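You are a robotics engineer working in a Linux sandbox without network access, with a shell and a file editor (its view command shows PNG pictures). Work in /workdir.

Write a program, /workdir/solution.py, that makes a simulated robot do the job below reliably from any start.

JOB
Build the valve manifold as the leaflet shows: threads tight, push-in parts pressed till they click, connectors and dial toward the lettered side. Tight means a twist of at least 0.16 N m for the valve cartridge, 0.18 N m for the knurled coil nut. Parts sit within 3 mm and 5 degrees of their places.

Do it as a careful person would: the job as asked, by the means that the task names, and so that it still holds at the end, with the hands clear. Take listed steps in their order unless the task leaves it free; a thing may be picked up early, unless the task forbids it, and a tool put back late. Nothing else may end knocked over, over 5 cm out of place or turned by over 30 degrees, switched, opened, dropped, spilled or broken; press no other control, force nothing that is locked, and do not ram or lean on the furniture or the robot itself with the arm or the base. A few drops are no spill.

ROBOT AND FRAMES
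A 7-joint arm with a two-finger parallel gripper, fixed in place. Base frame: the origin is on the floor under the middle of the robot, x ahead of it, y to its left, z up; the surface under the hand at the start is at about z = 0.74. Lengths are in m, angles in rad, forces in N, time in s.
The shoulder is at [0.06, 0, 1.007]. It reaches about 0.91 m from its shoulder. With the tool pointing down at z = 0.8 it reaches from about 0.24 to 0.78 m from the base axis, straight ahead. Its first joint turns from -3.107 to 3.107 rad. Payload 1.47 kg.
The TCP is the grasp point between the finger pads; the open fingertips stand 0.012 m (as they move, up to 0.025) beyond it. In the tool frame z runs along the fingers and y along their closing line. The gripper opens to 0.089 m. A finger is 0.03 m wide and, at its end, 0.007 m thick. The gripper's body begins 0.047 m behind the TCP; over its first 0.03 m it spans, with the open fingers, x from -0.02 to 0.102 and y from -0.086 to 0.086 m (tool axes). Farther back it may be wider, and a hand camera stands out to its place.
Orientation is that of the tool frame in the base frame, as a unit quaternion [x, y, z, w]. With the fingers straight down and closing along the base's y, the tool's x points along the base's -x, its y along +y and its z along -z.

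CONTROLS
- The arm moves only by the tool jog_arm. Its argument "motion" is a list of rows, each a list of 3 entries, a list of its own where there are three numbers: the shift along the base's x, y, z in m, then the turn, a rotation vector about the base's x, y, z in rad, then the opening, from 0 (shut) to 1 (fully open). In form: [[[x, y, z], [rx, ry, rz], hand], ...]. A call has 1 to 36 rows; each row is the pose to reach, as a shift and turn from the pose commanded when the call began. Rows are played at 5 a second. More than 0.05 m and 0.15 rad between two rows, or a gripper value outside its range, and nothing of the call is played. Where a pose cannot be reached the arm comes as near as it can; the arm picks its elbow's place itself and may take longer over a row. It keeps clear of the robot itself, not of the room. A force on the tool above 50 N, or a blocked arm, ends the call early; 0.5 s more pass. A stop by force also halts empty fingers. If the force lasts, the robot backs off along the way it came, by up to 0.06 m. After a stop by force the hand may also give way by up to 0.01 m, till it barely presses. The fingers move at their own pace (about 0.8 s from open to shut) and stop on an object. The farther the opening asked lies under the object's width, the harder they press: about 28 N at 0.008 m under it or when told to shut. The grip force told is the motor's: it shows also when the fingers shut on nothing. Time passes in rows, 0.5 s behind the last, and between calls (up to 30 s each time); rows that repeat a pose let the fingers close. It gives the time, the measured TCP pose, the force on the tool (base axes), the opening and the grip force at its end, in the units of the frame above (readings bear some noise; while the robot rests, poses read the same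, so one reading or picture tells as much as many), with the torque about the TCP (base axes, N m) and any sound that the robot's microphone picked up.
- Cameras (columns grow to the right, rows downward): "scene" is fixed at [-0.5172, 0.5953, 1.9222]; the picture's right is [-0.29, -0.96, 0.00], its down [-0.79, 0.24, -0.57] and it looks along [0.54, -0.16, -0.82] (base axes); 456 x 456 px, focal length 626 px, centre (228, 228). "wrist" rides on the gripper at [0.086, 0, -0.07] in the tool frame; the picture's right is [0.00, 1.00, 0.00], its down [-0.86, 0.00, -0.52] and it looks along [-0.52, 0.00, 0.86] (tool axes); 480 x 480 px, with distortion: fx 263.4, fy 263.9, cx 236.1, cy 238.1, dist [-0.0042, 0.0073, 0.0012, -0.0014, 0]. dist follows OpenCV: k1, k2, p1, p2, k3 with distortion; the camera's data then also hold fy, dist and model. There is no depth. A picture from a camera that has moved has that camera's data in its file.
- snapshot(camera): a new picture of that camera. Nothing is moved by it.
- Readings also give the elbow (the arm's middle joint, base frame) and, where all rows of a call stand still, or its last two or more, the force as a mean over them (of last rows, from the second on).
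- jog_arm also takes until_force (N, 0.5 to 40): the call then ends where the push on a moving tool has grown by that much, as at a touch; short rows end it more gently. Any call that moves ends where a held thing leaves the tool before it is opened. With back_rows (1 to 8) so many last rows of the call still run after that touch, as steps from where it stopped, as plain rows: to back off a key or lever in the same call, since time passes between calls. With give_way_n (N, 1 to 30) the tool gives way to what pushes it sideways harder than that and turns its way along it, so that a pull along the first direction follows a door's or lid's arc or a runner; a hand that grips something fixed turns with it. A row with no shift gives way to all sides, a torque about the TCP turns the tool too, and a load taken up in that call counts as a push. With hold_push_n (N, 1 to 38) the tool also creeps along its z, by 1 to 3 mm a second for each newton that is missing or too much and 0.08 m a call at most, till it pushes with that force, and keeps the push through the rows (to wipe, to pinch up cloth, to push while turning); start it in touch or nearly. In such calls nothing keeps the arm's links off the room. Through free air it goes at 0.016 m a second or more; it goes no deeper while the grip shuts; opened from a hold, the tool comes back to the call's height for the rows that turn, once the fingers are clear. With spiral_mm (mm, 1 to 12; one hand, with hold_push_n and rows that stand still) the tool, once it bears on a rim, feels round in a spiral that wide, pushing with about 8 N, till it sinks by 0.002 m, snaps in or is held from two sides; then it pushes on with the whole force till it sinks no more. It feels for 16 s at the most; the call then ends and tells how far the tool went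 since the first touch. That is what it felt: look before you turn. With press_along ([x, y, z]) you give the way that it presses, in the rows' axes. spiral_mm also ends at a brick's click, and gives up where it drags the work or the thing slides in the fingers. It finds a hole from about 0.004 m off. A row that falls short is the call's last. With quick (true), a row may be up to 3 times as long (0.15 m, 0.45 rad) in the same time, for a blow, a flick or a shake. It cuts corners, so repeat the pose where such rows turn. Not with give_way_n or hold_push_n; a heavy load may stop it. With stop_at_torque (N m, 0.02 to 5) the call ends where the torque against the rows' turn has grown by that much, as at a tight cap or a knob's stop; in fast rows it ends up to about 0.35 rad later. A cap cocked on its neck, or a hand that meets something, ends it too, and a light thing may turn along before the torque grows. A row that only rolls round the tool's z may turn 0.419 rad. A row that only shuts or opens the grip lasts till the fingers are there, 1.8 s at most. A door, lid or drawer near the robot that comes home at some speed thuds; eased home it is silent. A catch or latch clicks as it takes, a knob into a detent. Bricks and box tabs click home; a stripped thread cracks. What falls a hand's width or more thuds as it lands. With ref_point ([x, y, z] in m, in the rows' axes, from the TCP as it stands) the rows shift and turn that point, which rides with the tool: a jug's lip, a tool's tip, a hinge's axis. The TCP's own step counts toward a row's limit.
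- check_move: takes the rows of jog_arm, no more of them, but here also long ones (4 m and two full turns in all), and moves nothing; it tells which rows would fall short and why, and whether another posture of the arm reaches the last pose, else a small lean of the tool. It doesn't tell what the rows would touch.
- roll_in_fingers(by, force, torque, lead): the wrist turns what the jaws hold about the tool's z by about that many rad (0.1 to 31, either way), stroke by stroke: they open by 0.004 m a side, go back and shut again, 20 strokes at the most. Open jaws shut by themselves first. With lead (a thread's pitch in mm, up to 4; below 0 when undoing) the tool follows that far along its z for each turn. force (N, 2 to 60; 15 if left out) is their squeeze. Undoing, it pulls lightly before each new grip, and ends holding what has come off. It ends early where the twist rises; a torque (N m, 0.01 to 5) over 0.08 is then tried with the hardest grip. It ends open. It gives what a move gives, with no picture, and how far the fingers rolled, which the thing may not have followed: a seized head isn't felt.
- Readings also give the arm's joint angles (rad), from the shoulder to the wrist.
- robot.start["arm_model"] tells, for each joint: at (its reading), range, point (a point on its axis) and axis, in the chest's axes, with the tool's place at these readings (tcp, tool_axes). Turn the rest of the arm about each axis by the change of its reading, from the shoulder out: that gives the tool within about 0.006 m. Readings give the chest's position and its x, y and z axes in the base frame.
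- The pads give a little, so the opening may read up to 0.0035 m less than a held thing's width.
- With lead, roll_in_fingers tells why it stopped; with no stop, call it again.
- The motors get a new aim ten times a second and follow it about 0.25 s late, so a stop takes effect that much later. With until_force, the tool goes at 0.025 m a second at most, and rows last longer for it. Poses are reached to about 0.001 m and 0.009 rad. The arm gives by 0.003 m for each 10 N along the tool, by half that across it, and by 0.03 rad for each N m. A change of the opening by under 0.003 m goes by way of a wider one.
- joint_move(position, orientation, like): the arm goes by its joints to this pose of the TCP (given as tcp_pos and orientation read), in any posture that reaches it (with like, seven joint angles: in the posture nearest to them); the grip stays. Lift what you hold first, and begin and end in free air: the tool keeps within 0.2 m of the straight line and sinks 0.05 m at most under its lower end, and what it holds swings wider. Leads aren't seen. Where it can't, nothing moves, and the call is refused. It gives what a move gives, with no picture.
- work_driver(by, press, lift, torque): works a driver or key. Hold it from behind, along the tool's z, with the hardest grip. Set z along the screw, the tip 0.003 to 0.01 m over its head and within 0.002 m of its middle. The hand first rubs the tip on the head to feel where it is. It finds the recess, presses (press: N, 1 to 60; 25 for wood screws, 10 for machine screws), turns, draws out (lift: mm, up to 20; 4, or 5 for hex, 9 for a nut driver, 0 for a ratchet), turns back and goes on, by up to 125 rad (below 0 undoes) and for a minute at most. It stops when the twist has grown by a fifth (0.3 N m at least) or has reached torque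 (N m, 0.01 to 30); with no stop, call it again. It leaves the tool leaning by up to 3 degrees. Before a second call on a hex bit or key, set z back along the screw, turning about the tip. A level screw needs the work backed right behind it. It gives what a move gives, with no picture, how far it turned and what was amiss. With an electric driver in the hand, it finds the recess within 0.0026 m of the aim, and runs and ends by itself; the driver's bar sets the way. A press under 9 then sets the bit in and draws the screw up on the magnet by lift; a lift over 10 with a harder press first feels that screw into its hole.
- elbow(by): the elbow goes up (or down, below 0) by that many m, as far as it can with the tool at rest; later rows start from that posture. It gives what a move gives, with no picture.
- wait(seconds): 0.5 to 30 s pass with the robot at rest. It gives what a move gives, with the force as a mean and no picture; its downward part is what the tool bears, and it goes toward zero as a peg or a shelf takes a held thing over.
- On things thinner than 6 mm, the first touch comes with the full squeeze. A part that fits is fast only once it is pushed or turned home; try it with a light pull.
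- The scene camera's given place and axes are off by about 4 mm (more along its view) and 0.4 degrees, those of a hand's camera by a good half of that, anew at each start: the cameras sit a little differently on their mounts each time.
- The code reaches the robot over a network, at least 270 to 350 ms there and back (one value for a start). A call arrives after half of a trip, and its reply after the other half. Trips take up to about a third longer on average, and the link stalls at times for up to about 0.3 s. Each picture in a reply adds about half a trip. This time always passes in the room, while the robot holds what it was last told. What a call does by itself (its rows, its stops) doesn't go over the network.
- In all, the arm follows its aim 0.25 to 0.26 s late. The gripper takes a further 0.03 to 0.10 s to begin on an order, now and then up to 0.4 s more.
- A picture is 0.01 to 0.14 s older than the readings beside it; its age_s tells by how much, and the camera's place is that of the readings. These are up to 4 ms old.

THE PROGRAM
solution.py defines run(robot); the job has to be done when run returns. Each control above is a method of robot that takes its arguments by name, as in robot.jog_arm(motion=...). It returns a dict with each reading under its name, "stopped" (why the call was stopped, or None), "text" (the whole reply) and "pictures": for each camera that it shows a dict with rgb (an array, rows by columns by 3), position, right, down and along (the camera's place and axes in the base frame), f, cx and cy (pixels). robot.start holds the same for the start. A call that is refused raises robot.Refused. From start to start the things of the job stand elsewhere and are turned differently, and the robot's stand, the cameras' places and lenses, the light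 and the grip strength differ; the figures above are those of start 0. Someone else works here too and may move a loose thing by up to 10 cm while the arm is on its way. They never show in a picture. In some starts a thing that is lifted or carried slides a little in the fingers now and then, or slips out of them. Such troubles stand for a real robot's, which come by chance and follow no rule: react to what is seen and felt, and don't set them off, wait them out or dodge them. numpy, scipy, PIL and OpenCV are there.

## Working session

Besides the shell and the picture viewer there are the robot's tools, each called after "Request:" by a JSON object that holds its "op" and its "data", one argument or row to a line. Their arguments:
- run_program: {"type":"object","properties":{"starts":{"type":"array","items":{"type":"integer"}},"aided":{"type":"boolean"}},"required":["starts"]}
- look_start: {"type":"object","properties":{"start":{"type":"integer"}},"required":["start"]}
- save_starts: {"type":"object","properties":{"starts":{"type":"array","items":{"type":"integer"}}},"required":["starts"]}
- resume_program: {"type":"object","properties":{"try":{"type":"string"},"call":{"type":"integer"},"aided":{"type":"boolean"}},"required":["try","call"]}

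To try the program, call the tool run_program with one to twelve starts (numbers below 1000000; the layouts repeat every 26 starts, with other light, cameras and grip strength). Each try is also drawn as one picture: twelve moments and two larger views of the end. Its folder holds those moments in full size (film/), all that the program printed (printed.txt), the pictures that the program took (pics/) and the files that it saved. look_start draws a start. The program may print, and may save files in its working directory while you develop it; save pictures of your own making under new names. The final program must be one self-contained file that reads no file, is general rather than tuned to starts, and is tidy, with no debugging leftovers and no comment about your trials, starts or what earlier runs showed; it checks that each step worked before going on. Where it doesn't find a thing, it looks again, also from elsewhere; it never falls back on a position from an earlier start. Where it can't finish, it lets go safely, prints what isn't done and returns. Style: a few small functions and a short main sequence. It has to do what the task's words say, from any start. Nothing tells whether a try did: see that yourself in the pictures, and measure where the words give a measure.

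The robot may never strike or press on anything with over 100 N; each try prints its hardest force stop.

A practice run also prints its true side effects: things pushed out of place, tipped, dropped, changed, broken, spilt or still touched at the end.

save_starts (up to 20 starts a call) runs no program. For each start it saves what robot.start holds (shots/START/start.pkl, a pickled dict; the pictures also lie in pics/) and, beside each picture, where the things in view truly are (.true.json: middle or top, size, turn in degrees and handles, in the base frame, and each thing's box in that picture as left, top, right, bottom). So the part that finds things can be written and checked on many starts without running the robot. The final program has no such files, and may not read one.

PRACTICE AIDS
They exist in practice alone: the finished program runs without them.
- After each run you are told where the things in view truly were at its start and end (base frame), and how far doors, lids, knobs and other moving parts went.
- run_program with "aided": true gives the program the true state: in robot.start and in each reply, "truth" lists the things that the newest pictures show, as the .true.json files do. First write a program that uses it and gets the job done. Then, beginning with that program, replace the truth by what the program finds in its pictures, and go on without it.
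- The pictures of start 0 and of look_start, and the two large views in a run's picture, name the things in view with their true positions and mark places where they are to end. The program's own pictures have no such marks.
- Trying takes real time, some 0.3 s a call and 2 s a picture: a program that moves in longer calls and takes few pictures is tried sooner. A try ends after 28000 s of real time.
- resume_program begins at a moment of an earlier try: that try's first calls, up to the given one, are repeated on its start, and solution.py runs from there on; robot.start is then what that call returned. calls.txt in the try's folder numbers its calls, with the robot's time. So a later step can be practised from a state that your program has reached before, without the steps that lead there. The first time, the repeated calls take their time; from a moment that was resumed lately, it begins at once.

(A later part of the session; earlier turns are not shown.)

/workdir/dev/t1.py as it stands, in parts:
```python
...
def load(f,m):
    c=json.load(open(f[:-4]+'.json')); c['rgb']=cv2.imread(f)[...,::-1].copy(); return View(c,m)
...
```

```bash
cd /workdir; cat dev/f_plan.py; cat dev/data.py
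```

```text
# ---------------------------------------------------------------- planning grasps

TURNS = np.arange(24) * np.pi / 12
ROUND = np.array([heading(turn) for turn in TURNS])
ALONG_X, ALONG_Y, ALONG_Z, FLATS = ROUND[::12], ROUND[6::12], np.array([UP, -UP]), ROUND[2::4]

# Where a part can be held: the two ends of the line that the pads meet, the width (all in mm) and the
# directions in which the fingers can close. A part is fitted by its first grip.
GRIPS = {
    "strainer": [((0, 0, 4), (0, 0, 18), 16.4, ROUND)],
    "poppet": [((0, 0, 7), (0, 0, 22), 13.6, ROUND)],
    "cartridge": [((0, 0, 17), (0, 0, 29), 26, FLATS), ((0, 0, 33), (0, 0, 58), 14, ROUND),
                  ((-3, 0, 0), (3, 0, 76), 76, ALONG_Z)],
    "bung": [((0, 0, 10), (0, 0, 24), 20.8, ROUND)],
    "stopper": [((0, 0, 9), (0, 0, 23), 18.8, ROUND)],
    "coil": [((0, 0, 18), (0, 0, 40), 38, ROUND)],
    "nut": [((0, 0, 1), (0, 0, 15), 28, ROUND)],
    "connector": [((0, 0, 6), (0, 0, 26), 26, ALONG_Y), ((0, 0, 6), (0, 0, 26), 26, ALONG_X)],
    "gauge": [((-10, 0, 44), (10, 0, 44), 43, ALONG_Y), ((0, 0, 34), (0, 0, 58), 21, ALONG_X)],
}
LEANS = (0, 0.2, -0.2, 0.4, -0.44, -0.52, -0.6, 0.6, 0.8, 0.97, 1.05, 1.13)

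Plan = namedtuple("Plan", "thing grasp width play goal")


def grasps(thing, step=None):
    """Ways to hold the thing, the best first, as (tool pose, width); for a step, those by which it can be fitted."""
    options = []
    for rank, (start, end, width, closings) in enumerate(GRIPS[thing.kind][:1 if step else None]):
        line, width = apply(thing.frame, np.linspace(start, end, 15) / 1000), width / 1000
        middle = line.mean(0)
        if step:
            offsets = [0] if step.torque else [0, 3, -3, 6, -6, 9, -9], [(start[2] + end[2]) / 2 - step.tips]
        else:
            offsets = np.arange(-9, 10, 3), np.arange(-3, 20, 1.5)
        across, depth = np.reshape(np.meshgrid(*offsets), (2, -1, 1)) / 1000
        for closing in closings @ thing.frame[:3, :3].T:
            yaw = np.arctan2(closing[0], -closing[1])
            for lean in LEANS[:1 if step else None] if abs(closing[2]) < 0.17 else ():
                axes = hand_axes(yaw, lean)
                x, _, z = ((line - middle) @ axes).T
                holds = (np.clip((depth - z) / 0.005, 0, 1) * (np.abs(across + x) < 0.014)).mean(1)
                costs = (rank + abs(lean) + 0.1 * abs(wrap(yaw - bearing(middle))) + 60 * np.abs(across[:, 0])
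                         + 10 * depth[:, 0] - 3 * holds)
                places = middle - np.hstack([across, 0 * depth, tip_reach(width) - depth]) @ axes.T
                options += [(cost, place, axes, width) for cost, place, hold in zip(costs, places, holds) if hold > 0.3]
    return ((pose(place, axes), width) for _, place, axes, width in sorted(options, key=lambda option: option[0]))


class Planner:
    """Finds poses in which the hand is in reach and clear of the bench and of these things."""

    def __init__(self, arm, things):
        self.arm, self.reached = arm, {}
        self.points = np.vstack([thing.skin() for thing in things])

    def clear(self, tool, boxes, points=None):
        local = ((self.points if points is None else points) - tool[:3, 3]) @ tool[:3, :3]
        local = local[np.abs(local).max(1) < 0.31]
        local = local[((local > boxes[:, 0].min(0)) & (local < boxes[:, 1].max(0))).all(1)]
        return not any(((local > low) & (local < high)).all(1).any() for low, high in boxes)

    def in_reach(self, tool):
        """Whether the arm can travel to this pose."""
        key = tuple(np.round(tool[:3] / (0.05, 0.05, 0.05, 0.015)).ravel())
        if key not in self.reached:
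            stages = [tool, lifted(tool), drawn_in(tool)]
            postures = list(itertools.takewhile(lambda angles: angles is not None, map(self.arm.posture, stages)))
            boxes = hand_boxes(0.04) + [[-0.01], [0.01]]
            self.reached[key] = (len(postures) == 3 and np.abs(np.diff(postures, axis=0)[:, 4::2]).max() < 0.7
                                 and reach_of(apply(stages[2], (0, 0, -0.25))) < 0.66
                                 and all(self.clear(stage, boxes) for stage in np.linspace(*stages[1:], 4)))
        return self.reached[key]

    def move(self, thing, goals, step=None, plays=(0.006, 0.003)):
        """A plan to bring the thing to one of these poses, with as much play round the fingers as can be had."""
        shifts, own = np.array(goals) @ np.linalg.inv(thing.frame), thing.skin()
        for play in plays:
            hopeless, margin = set(), np.array([[-1, 0, 0], [1, 0, 0]]) * play * 0.6
            for grasp, width in grasps(thing, step):
                key = (width, *grasp[:3, :3].round(2).ravel())
                if key in hopeless:
                    continue
                boxes = hand_boxes(width + 0.003, play) + margin
                corners, tools = box_corners(boxes - margin).reshape(-1, 3), shifts @ grasp
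                lowest = (tools[:, 2, :3] @ corners.T).min(1) + tools[:, 2, 3]
                fair = np.flatnonzero((np.abs(tools[:, 2, 1]) < 0.05) & (tools[:, 2, 2] < -0.4) & (lowest > BENCH + 0.0015))
                if not len(fair) or apply(grasp, corners)[:, 2].min() < BENCH + 0.0015:
                    continue
                if self.in_reach(grasp) and self.clear(grasp, boxes, own) and self.clear(grasp, boxes):
                    for index in fair:
                        if self.clear(tools[index], boxes) and self.in_reach(tools[index]):
                            return Plan(thing, grasp, width, play, goals[index])
                    hopeless.add(key)
        return None

    def free_spots(self, outline, near, radius):
        """Roomy places well inside the bench and in easy reach, the best first."""
        span = np.arange(-0.6, 0.6, 0.02)
        spots = grid(pose(SHOULDER * [1, 1, 0]), span, span).reshape(-1, 3)[:, :2]
        edges = ConvexHull(outline[:, :2]).equations
        spots = spots[((spots @ edges[:, :2].T + edges[:, 2]).max(1) < -0.07)
                      & (np.abs(distance(spots, SHOULDER[:2]) - 0.47) < 0.13)]
        room = cKDTree(self.points[:, :2]).query(spots)[0] - radius
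        chosen = []
        for index in np.argsort(0.05 * distance(spots, near[:2]) - np.minimum(room, 0.08)):
            if room[index] > 0.02 and all(distance(spots[index], spot) > 0.07 for spot in chosen):
                chosen.append(spots[index])
        return chosen[:14]

    def rearrange(self, thing, outline):
        """A plan to stand the thing up at a free spot, or else to lay it down where that can be done next."""
        def standing(spots):
            return [resting(thing.kind, np.eye(3), *spot, yaw).frame for spot in spots for yaw in TURNS[::2]]

        spots = self.free_spots(outline, thing.middle, thing.shape.radius)
        plan = self.move(thing, standing(spots)) if spots else None
        inverted = thing.frame[2, 2] < -0.9
        rest = thing.shape.rests[-1 if thing.kind == "coil" else 1] if inverted else thing.frame[:3, :3]
        for spot, yaw in itertools.product(() if plan or thing.upright else spots, TURNS[::2]):
            bed = resting(thing.kind, rest, *spot, yaw)
            if self.move(bed, standing([spot]), plays=[0.009]):
                rolls = [bed.frame[:3, :3] @ spin(UP * turn) for turn in TURNS[:None if inverted else 1]]
                if plan := self.move(thing, [resting(thing.kind, roll, *spot, 0).frame for roll in rolls]):
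                    break
        return plan

    def look_pose(self, point, turn):
        """A pose from which the hand camera has a close view of the point, turned so far from facing outward."""
        outward = bearing(point)
        for away, lean in itertools.product((0.11, 0.15, 0.2), (0, 0.25, 0.5, 0.75, -0.25)):
            axes = spin(heading(outward - np.pi / 2) * lean) @ hand_axes(outward + turn)
            tool = pose(point - away * axes[:, 2], axes)
            if self.in_reach(tool) and self.clear(tool, hand_boxes(FULL_OPEN) + [[-0.015], [0.015]]):
                return tool
        return None

import glob,json,pickle,os
KIND={'strainer':'strainer','coil':'coil','poppet':'poppet','cartridge':'cartridge','nut':'nut','connector':'connector','bung':'bung','stopper':'stopper','gauge':'gauge'}
def true_thing(t):
    k=KIND.get(t['name'].split()[-1])
    if k is None or t['tilt']>3: return None
    off=-90 if k in('coil','connector','gauge') else 0
    return resting(k,np.eye(3),*t['centre'][:2],np.radians(t['yaw']+off))
def load_set(f):
    d=pickle.load(open(f,'rb'))
    cal=[View(r['pictures']['wrist']) for t,r,_ in d['views'] if t=='cal']
    block,mount,e=calibrate(cal,match_bores(dark_spots(cal[1])))
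    return d,block,mount
def outline_img(s,things,gain=1.3,mask=True):
    im=np.clip(s.rgb*gain,0,255).astype(np.uint8); p=Patch(s,[])
    if mask: im[~s.evidence.any(2)]//=2
    for t in things:
        c=p.render(t); im[(c!=np.roll(c,1,0))|(c!=np.roll(c,1,1))]=(255,0,255)
    return im
def tile(ims,n):
    h=max(i.shape[0] for i in ims); ims=[cv2.resize(i,(h,h)) for i in ims]; ims+=[ims[0]*0]*(-len(ims)%n)
    return np.vstack([np.hstack(ims[i:i+n]) for i in range(0,len(ims),n)])[...,::-1]

def all_truth(d):
    T=[]
    for tr in [d['start']['truth']]+[r['truth'] for _,r,_ in d['views']]:
        for t in tr:
            if t['name'].split()[-1] in KIND and all(distance(t['centre'],u['centre'])>.005 for u in T): T.append(t)
    return T
def compare(F,T,quals=None):
    left=list(F); errs=[]; msg=[]
    for t in T:
        k=t['name'].split()[-1]; c=[f for f in left if distance(f.middle[:2],t['centre'][:2])<.012]
        if not c: msg.append(f"MISS {k} {t['centre']}"); continue
        f=min(c,key=lambda f:distance(f.middle,t['centre'])); left.remove(f); tilt=np.degrees(np.arccos(np.clip(f.frame[2,2],-1,1)))
        if f.kind!=k or abs(tilt-t['tilt'])>10: msg.append(f"WRONG {k}/{t['tilt']} as {f.kind}/{tilt:.0f}"); continue
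        errs.append(1000*distance(f.middle[:2],t['centre'][:2])); th=true_thing(t)
        if th and k in('coil','connector','gauge','cartridge'):
            m=dict(coil=360,gauge=360,connector=180,cartridge=60)[k]; e=(np.degrees(yaw_of(f.frame)-yaw_of(th.frame))+m/2)%m-m/2
            if abs(e)>(4 if m>60 else 10): msg.append(f'yaw {k} {e:.0f}')
        if errs[-1]>2: msg.append(f'off {k} {errs[-1]:.1f}')
    msg+=[f'EXTRA {f.kind} {f.middle.round(3)} up={f.upright}' for f in left]
    return f'n={len(F)}/{len(T)} err {np.mean(errs):.1f} max {np.max(errs):.1f} '+'; '.join(msg)
```

```bash
cd /workdir; cat dev/t8.py dev/t9.py dev/t10.py dev/t11.py; cat dev/e3.py dev/eh.py dev/e4.py; ls runs; ls start0/pics; ls tmp | head -50
```

```text
exec(open('/workdir/dev/core.py').read()); exec(open('/workdir/dev/data.py').read())
import sys,time
cv2.setNumThreads(1)
sets=pickle.load(open('tmp/sets.pkl','rb')); rows=[]
for k in map(int,sys.argv[1:]):
    f,d,block,mount=sets[k]; t0=time.time()
    S=[Sight(r['pictures']['wrist'],a,mount) for tag,r,a in d['views'] if tag=='survey']
    o=bench_outline(S)
    for s in S: s.keep_to(o)
    W=[Thing('block',block)]; t1=time.time()
    W+=discover(S,W,('rack','leaflet'),lambda p:distance(p[:2],SHOULDER[:2])<1,.006); t2=time.time()
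    F=discover(S,W,PARTS,lambda p:distance(p[:2],SHOULDER[:2])<.9)
    print(k,f[-16:-9],'%.0fs'%(time.time()-t2),compare(F,all_truth(d)),flush=True)
exec(open('/workdir/dev/core.py').read()); exec(open('/workdir/dev/data.py').read())
sets=pickle.load(open('tmp/sets.pkl','rb'))
for k in (0,3,5,9):
    f,d,block,mount=sets[k]
    S=[Sight(r['pictures']['wrist'],a,mount) for tag,r,a in d['views'] if tag in('survey','cal','first')]
    o=bench_outline(S)
    for s in S: s.keep_to(o)
    W=[Thing('block',block)]
    F=discover(S,W,('rack','leaflet'),lambda p:distance(p[:2],SHOULDER[:2])<1,.006)
    for th in F:
        P=[Patch(s,W) for s in S]
        def mk(p):
            if th.kind=='rack': return Shape((CREAM,box((-p[0],p[0]),(-p[1],p[1]),(0,p[2]))),gap=1)
            return Shape((CREAM,np.vstack([box((-p[0],p[0]),(-2,2),(0,300))@spin([np.radians(p[1]),0,0]),box((-p[0],p[0]),(0,p[2]),(0,1))])),gap=1)
        def sc(v):
            SHAPES['t']=mk(v[:3]); return score(Thing('t',th.frame@flat_pose(v[3]/1e3,v[4]/1e3,0,v[5]/300)),P)
        v=np.array([135,58,24,0,0,0.] if th.kind=='rack' else [212,30,170,0,0,0.]); b=sc(v); st=4
        while st>.4:
            b0=b
            for m in np.vstack([np.eye(6),-np.eye(6),[[1,0,0,1,0,0],[1,0,0,-1,0,0],[-1,0,0,1,0,0],[-1,0,0,-1,0,0]]])*st:
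                x=sc(v+m)
                if x>b: b,v=x,v+m
            if b==b0: st/=2
        print(k,th.kind,v)
exec(open('/workdir/dev/core.py').read()); exec(open('/workdir/dev/data.py').read())
import sys,time
sets=pickle.load(open('tmp/sets.pkl','rb')); rows=[]
for k in (0,10):
    f,d,block,mount=sets[k]; t0=time.time()
    S=[Sight(r['pictures']['wrist'],a,mount) for tag,r,a in d['views'] if tag=='survey']
    o=bench_outline(S)
    for s in S: s.keep_to(o)
    W=[Thing('block',block)]; t1=time.time()
    W+=discover(S,W,('rack','leaflet'),lambda p:distance(p[:2],SHOULDER[:2])<1,.006); t2=time.time()
    print([(t.kind,t.middle.round(3)) for t in W])
    rows.append(np.hstack([outline_img(s,W)[:300] for s in S[:4]]))
    rows.append(np.hstack([np.dstack([np.clip(p.gain.max(2).astype(int)*3,0,255),p.covered*80,p.covered*80]).astype(np.uint8)[:300] for p in (Patch(s,W) for s in S[:4])]))
cv2.imwrite('tmp/a.png',np.vstack(rows)[...,::-1])
exec(open('/workdir/dev/core.py').read()); exec(open('/workdir/dev/data.py').read())
sets=pickle.load(open('tmp/sets.pkl','rb'))
E={}
for f,d,block,mount in sets:
  for mode in ('cal','all'):
    V=[View(r['pictures']['wrist']) for t,r,_ in d['views'] if t=='cal' or mode=='all' and t in('first','survey')]
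    b,m,e=calibrate(V,block); 
    if mode=='all': print(f[-16:-9],(mount*1000).round(1),(m*1000).round(1),round(e,2),np.degrees(yaw_of(b)).round(2))
    for tag,r,a in d['views']:
        if tag not in('close','cal'): continue
        s=Sight(r['pictures']['wrist'],a,m); ths=[t for t in map(true_thing,r['truth']) if t]
        for t in ths:
            px=s.pixels(t.middle)
            if distance(t.middle,s.eye)<.27 and 120<px[0]<360 and 40<px[1]<250:
                q=refit(t,[s],[u for u in ths if u is not t]+[Thing('block',b)])
                if q: E.setdefault((t.kind,mode),[]).append(np.r_[(q.middle-t.middle)@tool_pose(a)[:3,:2]*1000,np.degrees(wrap(yaw_of(q.frame)-yaw_of(t.frame)))])
                else: print('lost',t.kind)
for k in sorted(E): x=np.array(E[k]); print(k,len(x),x.mean(0).round(1),x.std(0).round(1),np.abs(x).max(0).round(1))
def reach(w): return 0.012-0.042+np.sqrt(0.055**2-(max(w,.018)/2-0.009)**2)
NAME={}
def truth(robot,kind,block):
    r=robot.snapshot(camera='scene')
    return [t for t in r['truth'] if t['name'].endswith(kind)]
def exact(arm,goal):
    arm.jog(goal,step=.02,rest=2)
    for _ in range(3):
        e=goal[:3,3]-arm.tool[:3,3]
        if np.hypot(*e[:2])<.0004: break
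        arm.jog(moved(arm.aim,e*[1,1,0]),rest=1)
def pick(arm,p,yaw,w,tip):
    g=pose([p[0],p[1],BENCH+tip+reach(w)],hand_axes(yaw))
    arm.jog(pose([*arm.aim[:2,3],.95],arm.aim[:3,:3]),width=w+.016)
    arm.swing(pose([p[0],p[1],.93],hand_axes(yaw)))
    arm.jog(moved(g,UP*.02)); exact(arm,g)
    arm.jog(width=0)
    t=arm.tool
    arm.jog(pose([*arm.aim[:2,3],.95],arm.aim[:3,:3]))
    d=(np.array([p[0],p[1],BENCH])-t[:3,3])@t[:3,:3]; d[1]=0
    return d
def over(arm,d,point,yaw):
    R=hand_axes(yaw); g=pose(point-R@d,R)
    arm.swing(pose([*g[:2,3],.95],R)); arm.jog(moved(g,UP*.015)); exact(arm,g); return g
def run(robot):
    arm=Arm(robot)
    def snap(): return View(robot.snapshot(camera='wrist')['pictures']['wrist'])
    block=flat_pose(.4515,.0298,DECK,-np.pi/2)
    by=yaw_of(block); c=apply(block,[0,.031,0]); views=[]
    for d in (-1.57,0.0,1.57):
        yaw=by+np.pi/2+d
        arm.swing(pose(c-(.045 if d==0 else 0.0)*heading(yaw)+UP*.15,hand_axes(yaw))); views.append(snap())
    block,mount,e=calibrate(views,block); print('CAL',block[:2,3],np.degrees(yaw_of(block)),(mount*1000).round(1),e)
    bore=lambda i: apply(block,[*BORES[i,:2],0])
    Y=by+np.pi/2
    for i,p in ((5,(.677,-.112)),(6,(.483,-.294))):
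        print('STRAINER'); d=pick(arm,p,bearing(p),.0166,.009)
        g=over(arm,d,bore(i)+UP*.003,Y); snap()
        arm.jog(moved(g,-UP*.011),until_force=4,step=.003)
        arm.jog(width=.028); arm.jog(moved(arm.aim,UP*.06)); snap()
    for i,p,yw in ((5,(.591,.471),-19),(6,(.574,.096),-173+180)):
        print('CART'); d=pick(arm,p,np.radians(yw),.026,.019)
        g=over(arm,d,bore(i)+UP*.003,Y); snap()
        arm.jog(moved(g,-UP*.021),until_force=4,step=.003)
        arm.jog(rest=3)
        for k in range(3):
            r=robot.roll_in_fingers(by=12,lead=1.5,torque=.25); arm.note(r,arm.aim,False); print(r['text'][-400:])
            arm.width=r['opening']
        arm.jog(width=.04); arm.jog(moved(arm.aim,UP*.08)); snap()
def reach(w): return 0.012-0.042+np.sqrt(0.055**2-(max(w,.018)/2-0.009)**2)
NAME={}
def truth(robot,kind,block):
    r=robot.snapshot(camera='scene')
    return [t for t in r['truth'] if t['name'].endswith(kind)]
def exact(arm,goal):
    arm.jog(goal,step=.02,rest=2)
    for _ in range(1):
        e=goal[:3,3]-arm.tool[:3,3]
        if np.hypot(*e[:2])<.0004: break
        arm.jog(moved(arm.aim,e*[1,1,0]),rest=1)
def pick(arm,p,yaw,w,tip):
    g=pose([p[0],p[1],BENCH+tip+reach(w)],hand_axes(yaw))
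    arm.jog(pose([*arm.aim[:2,3],.95],arm.aim[:3,:3]),width=w+.016)
    h=pose([p[0],p[1],.93],hand_axes(yaw))
    while arm.posture(h) is None: h=moved(h,-.02*heading(bearing(p)))
    arm.swing(h); arm.jog(moved(g,UP*.09))
    arm.jog(moved(g,UP*.02)); exact(arm,g)
    arm.jog(width=0)
    t=arm.tool
    arm.jog(moved(g,UP*.09)); arm.jog(h)
    d=(np.array([p[0],p[1],BENCH])-t[:3,3])@t[:3,:3]; d[1]=0
    return d
def over(arm,d,point,yaw):
    R=hand_axes(yaw); g=pose(point-R@d,R)
    arm.swing(pose([*g[:2,3],.95],R)); arm.jog(moved(g,UP*.015)); exact(arm,g); return g

block=flat_pose(.4515,.0298,DECK,-np.pi/2); by=-np.pi/2; Y=0.0
bore=lambda i: apply(block,[*BORES[i,:2],0])
def begin(robot):
    if 'arm_model' not in robot.start: robot.start['arm_model']=pickle.load(open('/workdir/shots/4/start.pkl','rb'))['arm_model']
    arm=Arm(robot); arm.width=robot.start['opening']*(robot.start['gripper_force']<5)
    return arm,lambda: robot.snapshot(camera='wrist')
def clear(arm,w):
    arm.jog(width=w); arm.jog(moved(arm.aim,UP*.08))
def probe(arm,n,lim=25,d=.002):
    for k in range(n):
        r=arm.jog(moved(arm.aim,-UP*d),step=.001,rest=2)
        if r['mean force'][2]>lim: break

def tight(arm,t,lead=1.5):
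    for k in range(4):
        r=arm.robot.roll_in_fingers(by=25,lead=lead,torque=t); arm.note(r,arm.aim,False)
        arm.width=r['opening']
        if r['stopped']: break
def run(robot):
    arm,snap=begin(robot)
    g=pose(bore(6)+UP*(.0555+.025),hand_axes(0))
    arm.jog(moved(g,UP*.04),width=.04); exact(arm,g); arm.jog(width=0)
    for k in range(6): arm.jog(arm.aim@pose(rotation=spin(UP*-.025)),rest=1)
    print('tighten')
    for k in range(12): arm.jog(arm.aim@pose(rotation=spin(UP*.04)),rest=1)
    arm.jog(width=.04); arm.jog(moved(arm.aim,UP*.06)); snap()
    print('FINGER')
    for w in (.02,):
      for d in (4,12,20,28,33,37,40):
        g=pose(apply(block,[.114+w/2+.024,.025,-d/1000+reach(w)]),hand_axes(0))
        if d==4: arm.jog(moved(g,UP*.12),width=w)
        arm.jog(g,rest=1)
        arm.jog(moved(g,block[:3,0]*-.022),until_force=2.5,step=.001)
        p=apply(np.linalg.inv(block),arm.tool[:3,3]); print('depth',round((reach(w)-p[2])*1000,1),'thick',round((p[0]-.114-arm.reply['opening']/2)*1000,1))
        arm.jog(g)
    arm.jog(moved(g,UP*.12))
    print('TIP')
    for w in (.005,.02,.04,.06,.0887):
        g=pose(apply(block,[.17,-.05,-.042+.035]),hand_axes(0))
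        arm.jog(g,width=w,rest=2); arm.jog(moved(g,UP*-.03),until_force=2.5,step=.001); print(w,'ext',round((arm.tool[2,3]-BENCH)*1000,1),round(reach(w)*1000,1)); arm.jog(g)
002_start1
004_start0
005_start0
006_start0
007_start0
008_start1
008_start11
008_start13
008_start15
008_start17
008_start18
008_start2
008_start21
008_start24
008_start4
008_start7
008_start9
009_start4
010_start4
011_start4
012_start4
013_start4
014_start4
000_scene.json
000_scene.png
000_wrist.json
000_wrist.png
S.pkl
a.png
b.png
geo.py
mount0.npy
o1
o2
sets.pkl
```

View /workdir/start0/pics/000_scene.png

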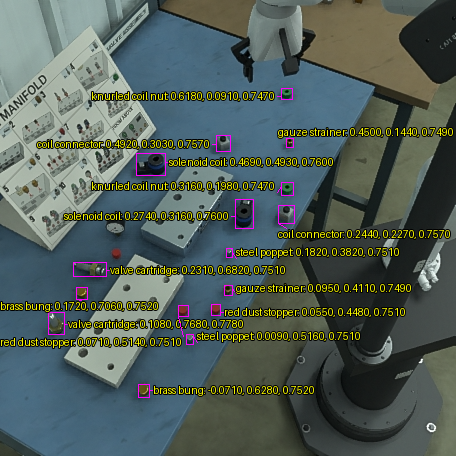

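```bash
cd /workdir; cat dev/e2.py; echo; for r in 009 010 011 012 013 014; do echo == $r; grep -h -i -E "roll|snap|spiral|sank|heard" runs/${r}_start4/printed.txt | cut -c1-420 | head -14; done; python -c "
import json,pickle
d=json.load(open('shots/4/pics/000_scene.true.json'));print([ (t['name']) for t in (d if isinstance(d,list) else d['things'])])
s=pickle.load(open('shots/4/start.pkl','rb'));print(s['arm_model']['range'])
"; ls runs/008_start4 runs/014_start4
```

```text
def run(robot):
    arm=Arm(robot); out=dict(start=robot.start,views=[])
    def snap(tag):
        r=robot.snapshot(camera='wrist'); out['views'].append((tag,r,arm.reply)); return View(r['pictures']['wrist'])
    P=np.array([t['centre'] for t in robot.start['truth']]); b=[bearing(p) for p in P]; mid=(min(b)+max(b))/2
    at=SHOULDER*[1,1,0]+.52*heading(mid)+UP*1.03
    arm.swing(pose(at,hand_axes(mid))); v=snap('first')
    block=match_bores(dark_spots(v)); print(block)
    by=yaw_of(block); c=apply(block,[0,.031,0]); views=[]
    for d in (-1.57,0.0,1.57):
        yaw=by+np.pi/2+d if d else by+np.pi/2
        arm.swing(pose(c-(.045 if d==0 else 0.0)*heading(yaw)+UP*.15,hand_axes(yaw))); views.append(snap('cal'))
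    block,mount,e=calibrate(views,block); print('CAL',block[:2,3],np.degrees(yaw_of(block)),(mount*1000).round(1),e)
    out['block']=block; out['mount']=mount
    for x in (-.45,-.28,-.11,.06,.23,.4):
        yaw=by+np.pi
        g=pose(apply(block,[x,.02,0])+UP*.24,hand_axes(yaw))
        while arm.posture(g) is None: g=moved(g,-.02*heading(bearing(g[:3,3])))
        arm.swing(g); snap('survey')
    rng=np.random.default_rng(int(P[0,0]*1000))
    for i in rng.permutation(len(P))[:4]:
        p=P[i]; yaw=bearing(p)+rng.uniform(-2,2)
        g=pose([*(p-rng.uniform(0,.07)*heading(yaw))[:2],.85],hand_axes(yaw))
        if arm.posture(g) is None or np.hypot(*(p-SHOULDER)[:2])>.62: continue
        arm.jog(pose([*arm.aim[:2,3],max(arm.aim[2,3],.92)],arm.aim[:3,:3])); arm.swing(moved(g,UP*.07)); arm.jog(g,rest=1); snap('close')
    pickle.dump(out,open('data.pkl','wb'))

== 009
== 010
   123.0  [0.5133, 0.0327, 0.8237] e [0.1 0.7 0.3] [ -0.  -6. 334.] F [0.9, 0.0, -0.4] T [0.01, -0.06, 0.03] w 0.0139 22.5 the grip shut on nothing {'mean force': [1.25, 0.74, 0.62], 'fingers rolled': 5.934, 'strokes': 3}
   162.7  [0.5126, 0.0325, 0.8215] e [-0.7 -0.2 -2.2] [ 8.000e+00 -1.000e+00 -2.584e+03] F [0.8, -0.2, 0.5] T [-0.02, -0.01, 0.0] w 0.0217 0.1  {'mean force': [-0.03, -0.15, 0.12], 'fingers rolled': 12.008, 'strokes': 5}
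   195.8  [0.5127, 0.0327, 0.8212] e [ 0.1  0.2 -0.3] [  -3.   -0. 2300.] F [0.2, 0.3, 0.2] T [0.05, 0.02, 0.0] w 0.0217 0.1 it turns too hard, or the strokes slip, at about 0.17 N m {'mean force': [-0.12, 0.13, -0.01], 'fingers rolled': 3.718, 'strokes': 4}
   271.4  [0.5147, 0.1094, 0.823] e [ 1.5  1.1 -0.8] [ -2.   1. 514.] F [0.3, -0.1, -0.1] T [0.01, -0.1, 0.0] w 0.014 23.1 the grip shut on nothing {'mean force': [1.01, -0.14, 1.49], 'fingers rolled': 8.901, 'strokes': 4}
   310.8  [0.5131, 0.1082, 0.8205] e [-1.6 -1.2 -2.5] [  -12.   -12. -2573.] F [-0.7, -0.8, -0.4] T [-0.03, 0.02, 0.03] w 0.0217 0.1  {'mean force': [0.01, 0.22, -0.13], 'fingers rolled': 12.008, 'strokes': 5}
   362.8  [0.5144, 0.107, 0.8212] e [ 1.3 -1.2  0.7] [  2.   7. 579.] F [0.6, 0.5, -0.1] T [0.04, 0.02, 0.01] w 0.0217 0.1  {'mean force': [-0.3, -0.01, 0.17], 'fingers rolled': 12.008, 'strokes': 5}
== 011
   155.8  [0.5131, 0.0322, 0.8077] e -0.3 0.8 -4.3 r 14 9 -2802 F [-0.4, -0.7, -0.1] T [-0.03, -0.01, 0.0] w 0.0394 0.1  {'mean force': [-0.29, -0.07, -0.02], 'fingers rolled': 18.5, 'strokes': 7}
   176.1  [0.5128, 0.0322, 0.808] e -0.3 0.0 0.3 r -23 -10 2850 F [0.4, -0.2, -0.3] T [0.03, -0.01, 0.01] w 0.0394 0.0 the twist at the wrist rose to the torque asked for {'mean force': [0.1, 0.23, 0.07], 'fingers rolled': 0.192, 'strokes': 2}
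== 012
   163.7 tight [0.5123, 0.0319, 0.8115] e -1.1 0.4 3.3 r 3 9 -2792 F [0.3, -1.2, 0.6] T [0.02, 0.0, -0.04] w 0.0405 0.1  {'mean force': [0.14, 0.13, -0.4], 'fingers rolled': 18.5, 'strokes': 7}
   184.0 tight [0.5119, 0.032, 0.8119] e -0.4 0.1 0.4 r -10 -19 2910 F [-0.1, -0.1, 0.5] T [-0.02, -0.02, 0.02] w 0.0405 0.1 the twist at the wrist rose to the torque asked for {'mean force': [0.14, 0.23, 0.04], 'fingers rolled': 0.035, 'strokes': 2}
   267.9 jog<probe [0.4527, -0.0157, 0.8082] e 1.0 0.5 7.1 r 0 -2 -2 F [-6.0, -0.4, 16.2] T [0.03, 0.07, 0.03] w 0.0208 23.4  {'mean force': [-6.03, 0.66, 16.22], 'heard': 'snap'}
   295.0 jog [0.4529, -0.0618, 0.8074] e -0.4 -0.5 -14.0 r 0 2 2 F [-0.2, 0.3, 1.2] T [-0.03, -0.03, -0.01] w 0.0208 22.8 stopped in row 4: it sank and bears again, or is held from two sides {'mean force': [-2.09, 0.5, 8.85], 'the tool went since the first touch': [-0.0003, 0.0, -0.0082], 'heard': 'snap'}
   326.9 jog<probe [0.4513, 0.122, 0.808] e 0.6 0.7 0.8 r 4 -2 6 F [-0.3, 2.5, 1.8] T [0.09, -0.01, 0.03] w 0.0188 21.8  {'mean force': [-0.44, 2.82, 2.47], 'heard': 'snap'}
   357.9 jog [0.4512, 0.0761, 0.8095] e -0.3 0.7 -10.7 r -2 2 -6 F [0.9, 1.0, 0.6] T [-0.07, -0.03, -0.05] w 0.0186 22.2 stopped in row 4: it sank and bears again, or is held from two sides {'mean force': [-2.26, 0.52, 5.7], 'the tool went since the first touch': [-0.0003, 0.0002, -0.0008], 'heard': 'snap'}
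   381.6 jog [0.4518, 0.03, 0.8085] e -2.2 -0.8 -11.4 r 0 0 2 F [0.5, -0.1, 0.1] T [-0.03, -0.01, 0.04] w 0.0188 23.1 stopped in row 4: it sank and bears again, or is held from two sides {'mean force': [-3.25, -0.67, 9.39], 'the tool went since the first touch': [-0.0021, -0.0007, -0.0083], 'heard': 'snap'}
== 013
   499.0 tight [0.5131, 0.0317, 0.8667] e -0.3 -0.1 -0.2 r -5 14 -2624 F [-0.02, 0.06, -0.51] T [0.05, -0.01, 0.0] w 0.041 0.0  {'fingers rolled': 18.326, 'strokes': 7}
   565.2 tight [0.5135, 0.0317, 0.8631] e 0.4 0.0 -3.6 r 18 -32 2578 F [-0.05, -0.17, 0.17] T [-0.01, -0.02, 0.0] w 0.0414 0.1 the twist at the wrist rose to the torque asked for {'fingers rolled': 13.945, 'strokes': 7}
   599.2 jog<probe [0.4779, 0.0319, 0.8478] e -0.7 0.1 3.6 r -4 6 -6 F [-6.7, 0.14, 7.79] T [0.0, 0.2, 0.04] w 0.026 22.9  {'heard': 'snap'}
   646.3 jog<probe [0.5136, -0.0481, 0.8275] e -0.0 0.1 1.9 r 8 2 -2 F [-1.16, 1.57, 4.74] T [0.17, 0.07, -0.05] w 0.0417 22.9  {'heard': 'snap'}
== 014
['gauze strainer', 'solenoid coil', 'gauze strainer', 'solenoid coil', 'steel poppet', 'steel poppet', 'valve cartridge', 'knurled coil nut', 'coil connector', 'valve cartridge', 'knurled coil nut', 'coil connector', 'brass bung', 'brass bung', 'red dust stopper', 'red dust stopper']
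[[-3.05433, 3.05433], [-2.02458, 2.05949], [-3.05433, 3.05433], [-0.05236, 3.15905], [-3.05433, 3.05433], [-1.65806, 3.10669], [-3.05433, 3.05433]]
runs/008_start4:
calls.txt
data.pkl
film
film.png
pics
printed.txt
solution.py

runs/014_start4:
calls.txt
film
film.png
pics
printed.txt
solution.py
```

```bash
cd /workdir; df -h . | tail -1; du -sh runs/008_start4 runs/008_start4/pics; ls runs/008_start4/pics | head; cat runs/008_start4/pics/$(ls runs/008_start4/pics | grep json | sed -n 5p) | head -c 1200; echo; tail -12 runs/008_start4/calls.txt | cut -c1-200; python - <<'E'
import pickle
sets=pickle.load(open('tmp/sets.pkl','rb'))
print([s[0] for s in sets])
f,d,b,m=sets[0]
print(d['views'][1][1].keys(), d['views'][1][1]['pictures']['wrist'].keys(), d['views'][1][2].keys())
print([t['name'] for t in d['views'][2][1]['truth']]); print(d['views'][2][1]['truth'][0])
E
```

```text
/dev/vda        252G  1.9G   80G   3% /
18M	runs/008_start4
000_scene.json
000_scene.png
000_wrist.json
000_wrist.png
002_wrist.json
002_wrist.png
005_wrist.json
005_wrist.png
007_wrist.json
007_wrist.png
{"position": [0.5232, 0.0297, 1.0012], "right": [0.0006, -1.0, -0.001], "down": [-0.8565, -0.001, 0.5161], "along": [-0.5161, 0.0005, -0.8565], "f": 263.4, "cx": 236.1, "cy": 238.1, "fy": 263.9, "dist": [-0.0042, 0.0073, 0.0012, -0.0014, 0], "model": "radial", "age_s": 0.037}
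25 36.8 s jog_arm
26 41.0 s joint_move
27 42.4 s jog_arm
28 42.7 s snapshot
29 44.1 s jog_arm
30 47.0 s joint_move
31 48.5 s jog_arm
32 48.8 s snapshot
33 50.2 s jog_arm
34 53.2 s joint_move
35 54.6 s jog_arm
36 54.9 s snapshot
['/workdir/runs/008_start1/data.pkl', '/workdir/runs/008_start11/data.pkl', '/workdir/runs/008_start13/data.pkl', '/workdir/runs/008_start15/data.pkl', '/workdir/runs/008_start17/data.pkl', '/workdir/runs/008_start18/data.pkl', '/workdir/runs/008_start2/data.pkl', '/workdir/runs/008_start21/data.pkl', '/workdir/runs/008_start24/data.pkl', '/workdir/runs/008_start4/data.pkl', '/workdir/runs/008_start7/data.pkl', '/workdir/runs/008_start9/data.pkl']
dict_keys(['stopped', 'text', 'taken', 'truth', 'pictures']) dict_keys(['position', 'right', 'down', 'along', 'f', 'cx', 'cy', 'fy', 'dist', 'model', 'age_s', 'rgb']) dict_keys(['stopped', 'text', 'clock', 'tcp_pos', 'orientation', 'ft_force', 'torque', 'opening', 'gripper_force', 'joint angles', 'elbow', 'chest position', 'chest axes', 'truth', 'pictures'])
['gauze strainer', 'solenoid coil', 'gauze strainer', 'solenoid coil', 'steel poppet', 'steel poppet', 'valve cartridge', 'knurled coil nut', 'coil connector', 'valve cartridge', 'knurled coil nut', 'coil connector', 'brass bung', 'brass bung', 'red dust stopper', 'red dust stopper']
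{'name': 'gauze strainer', 'centre': [0.466, 0.129, 0.749], 'size': [0.017, 0.017, 0.018], 'yaw': 84.0, 'tilt': 0, 'foot_top_z': [0.74, 0.758]}
```

```bash
cd /workdir; python - <<'E'
import pickle,glob,json,collections
c=collections.Counter()
for f in glob.glob('shots/*/pics/*.true.json'):
    d=json.load(open(f)); d=d if isinstance(d,list) else d['things']
    for t in d: c[(f[-15:-10],t['name'])]+=1
sets=pickle.load(open('tmp/sets.pkl','rb'))
for f,d,b,m in sets:
    for tag,r,a in d['views']:
        for t in r['truth']: c[('w',t['name'])]+=1
print(c)
for f,d,b,m in sets[:3]:
    for tag,r,a in d['views']:
        for t in r['truth']:
            if 'block' in t['name'] or 'manif' in t['name']: print(tag,t,b[:2,3]);break
print(sets[0][1]['views'][1][2]['pictures'].keys())
E
```

```text
Counter({('w', 'gauze strainer'): 306, ('w', 'solenoid coil'): 306, ('w', 'steel poppet'): 306, ('w', 'valve cartridge'): 306, ('w', 'knurled coil nut'): 306, ('w', 'coil connector'): 306, ('w', 'brass bung'): 306, ('w', 'red dust stopper'): 306, ('wrist', 'red dust stopper'): 82, ('scene', 'red dust stopper'): 82, ('wrist', 'gauze strainer'): 80, ('wrist', 'solenoid coil'): 80, ('wrist', 'knurled coil nut'): 80, ('wrist', 'coil connector'): 80, ('wrist', 'brass bung'): 80, ('scene', 'gauze strainer'): 80, ('scene', 'solenoid coil'): 80, ('scene', 'knurled coil nut'): 80, ('scene', 'coil connector'): 80, ('scene', 'brass bung'): 80, ('wrist', 'steel poppet'): 79, ('wrist', 'valve cartridge'): 79, ('scene', 'steel poppet'): 79, ('scene', 'valve cartridge'): 79})
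dict_keys([])
```

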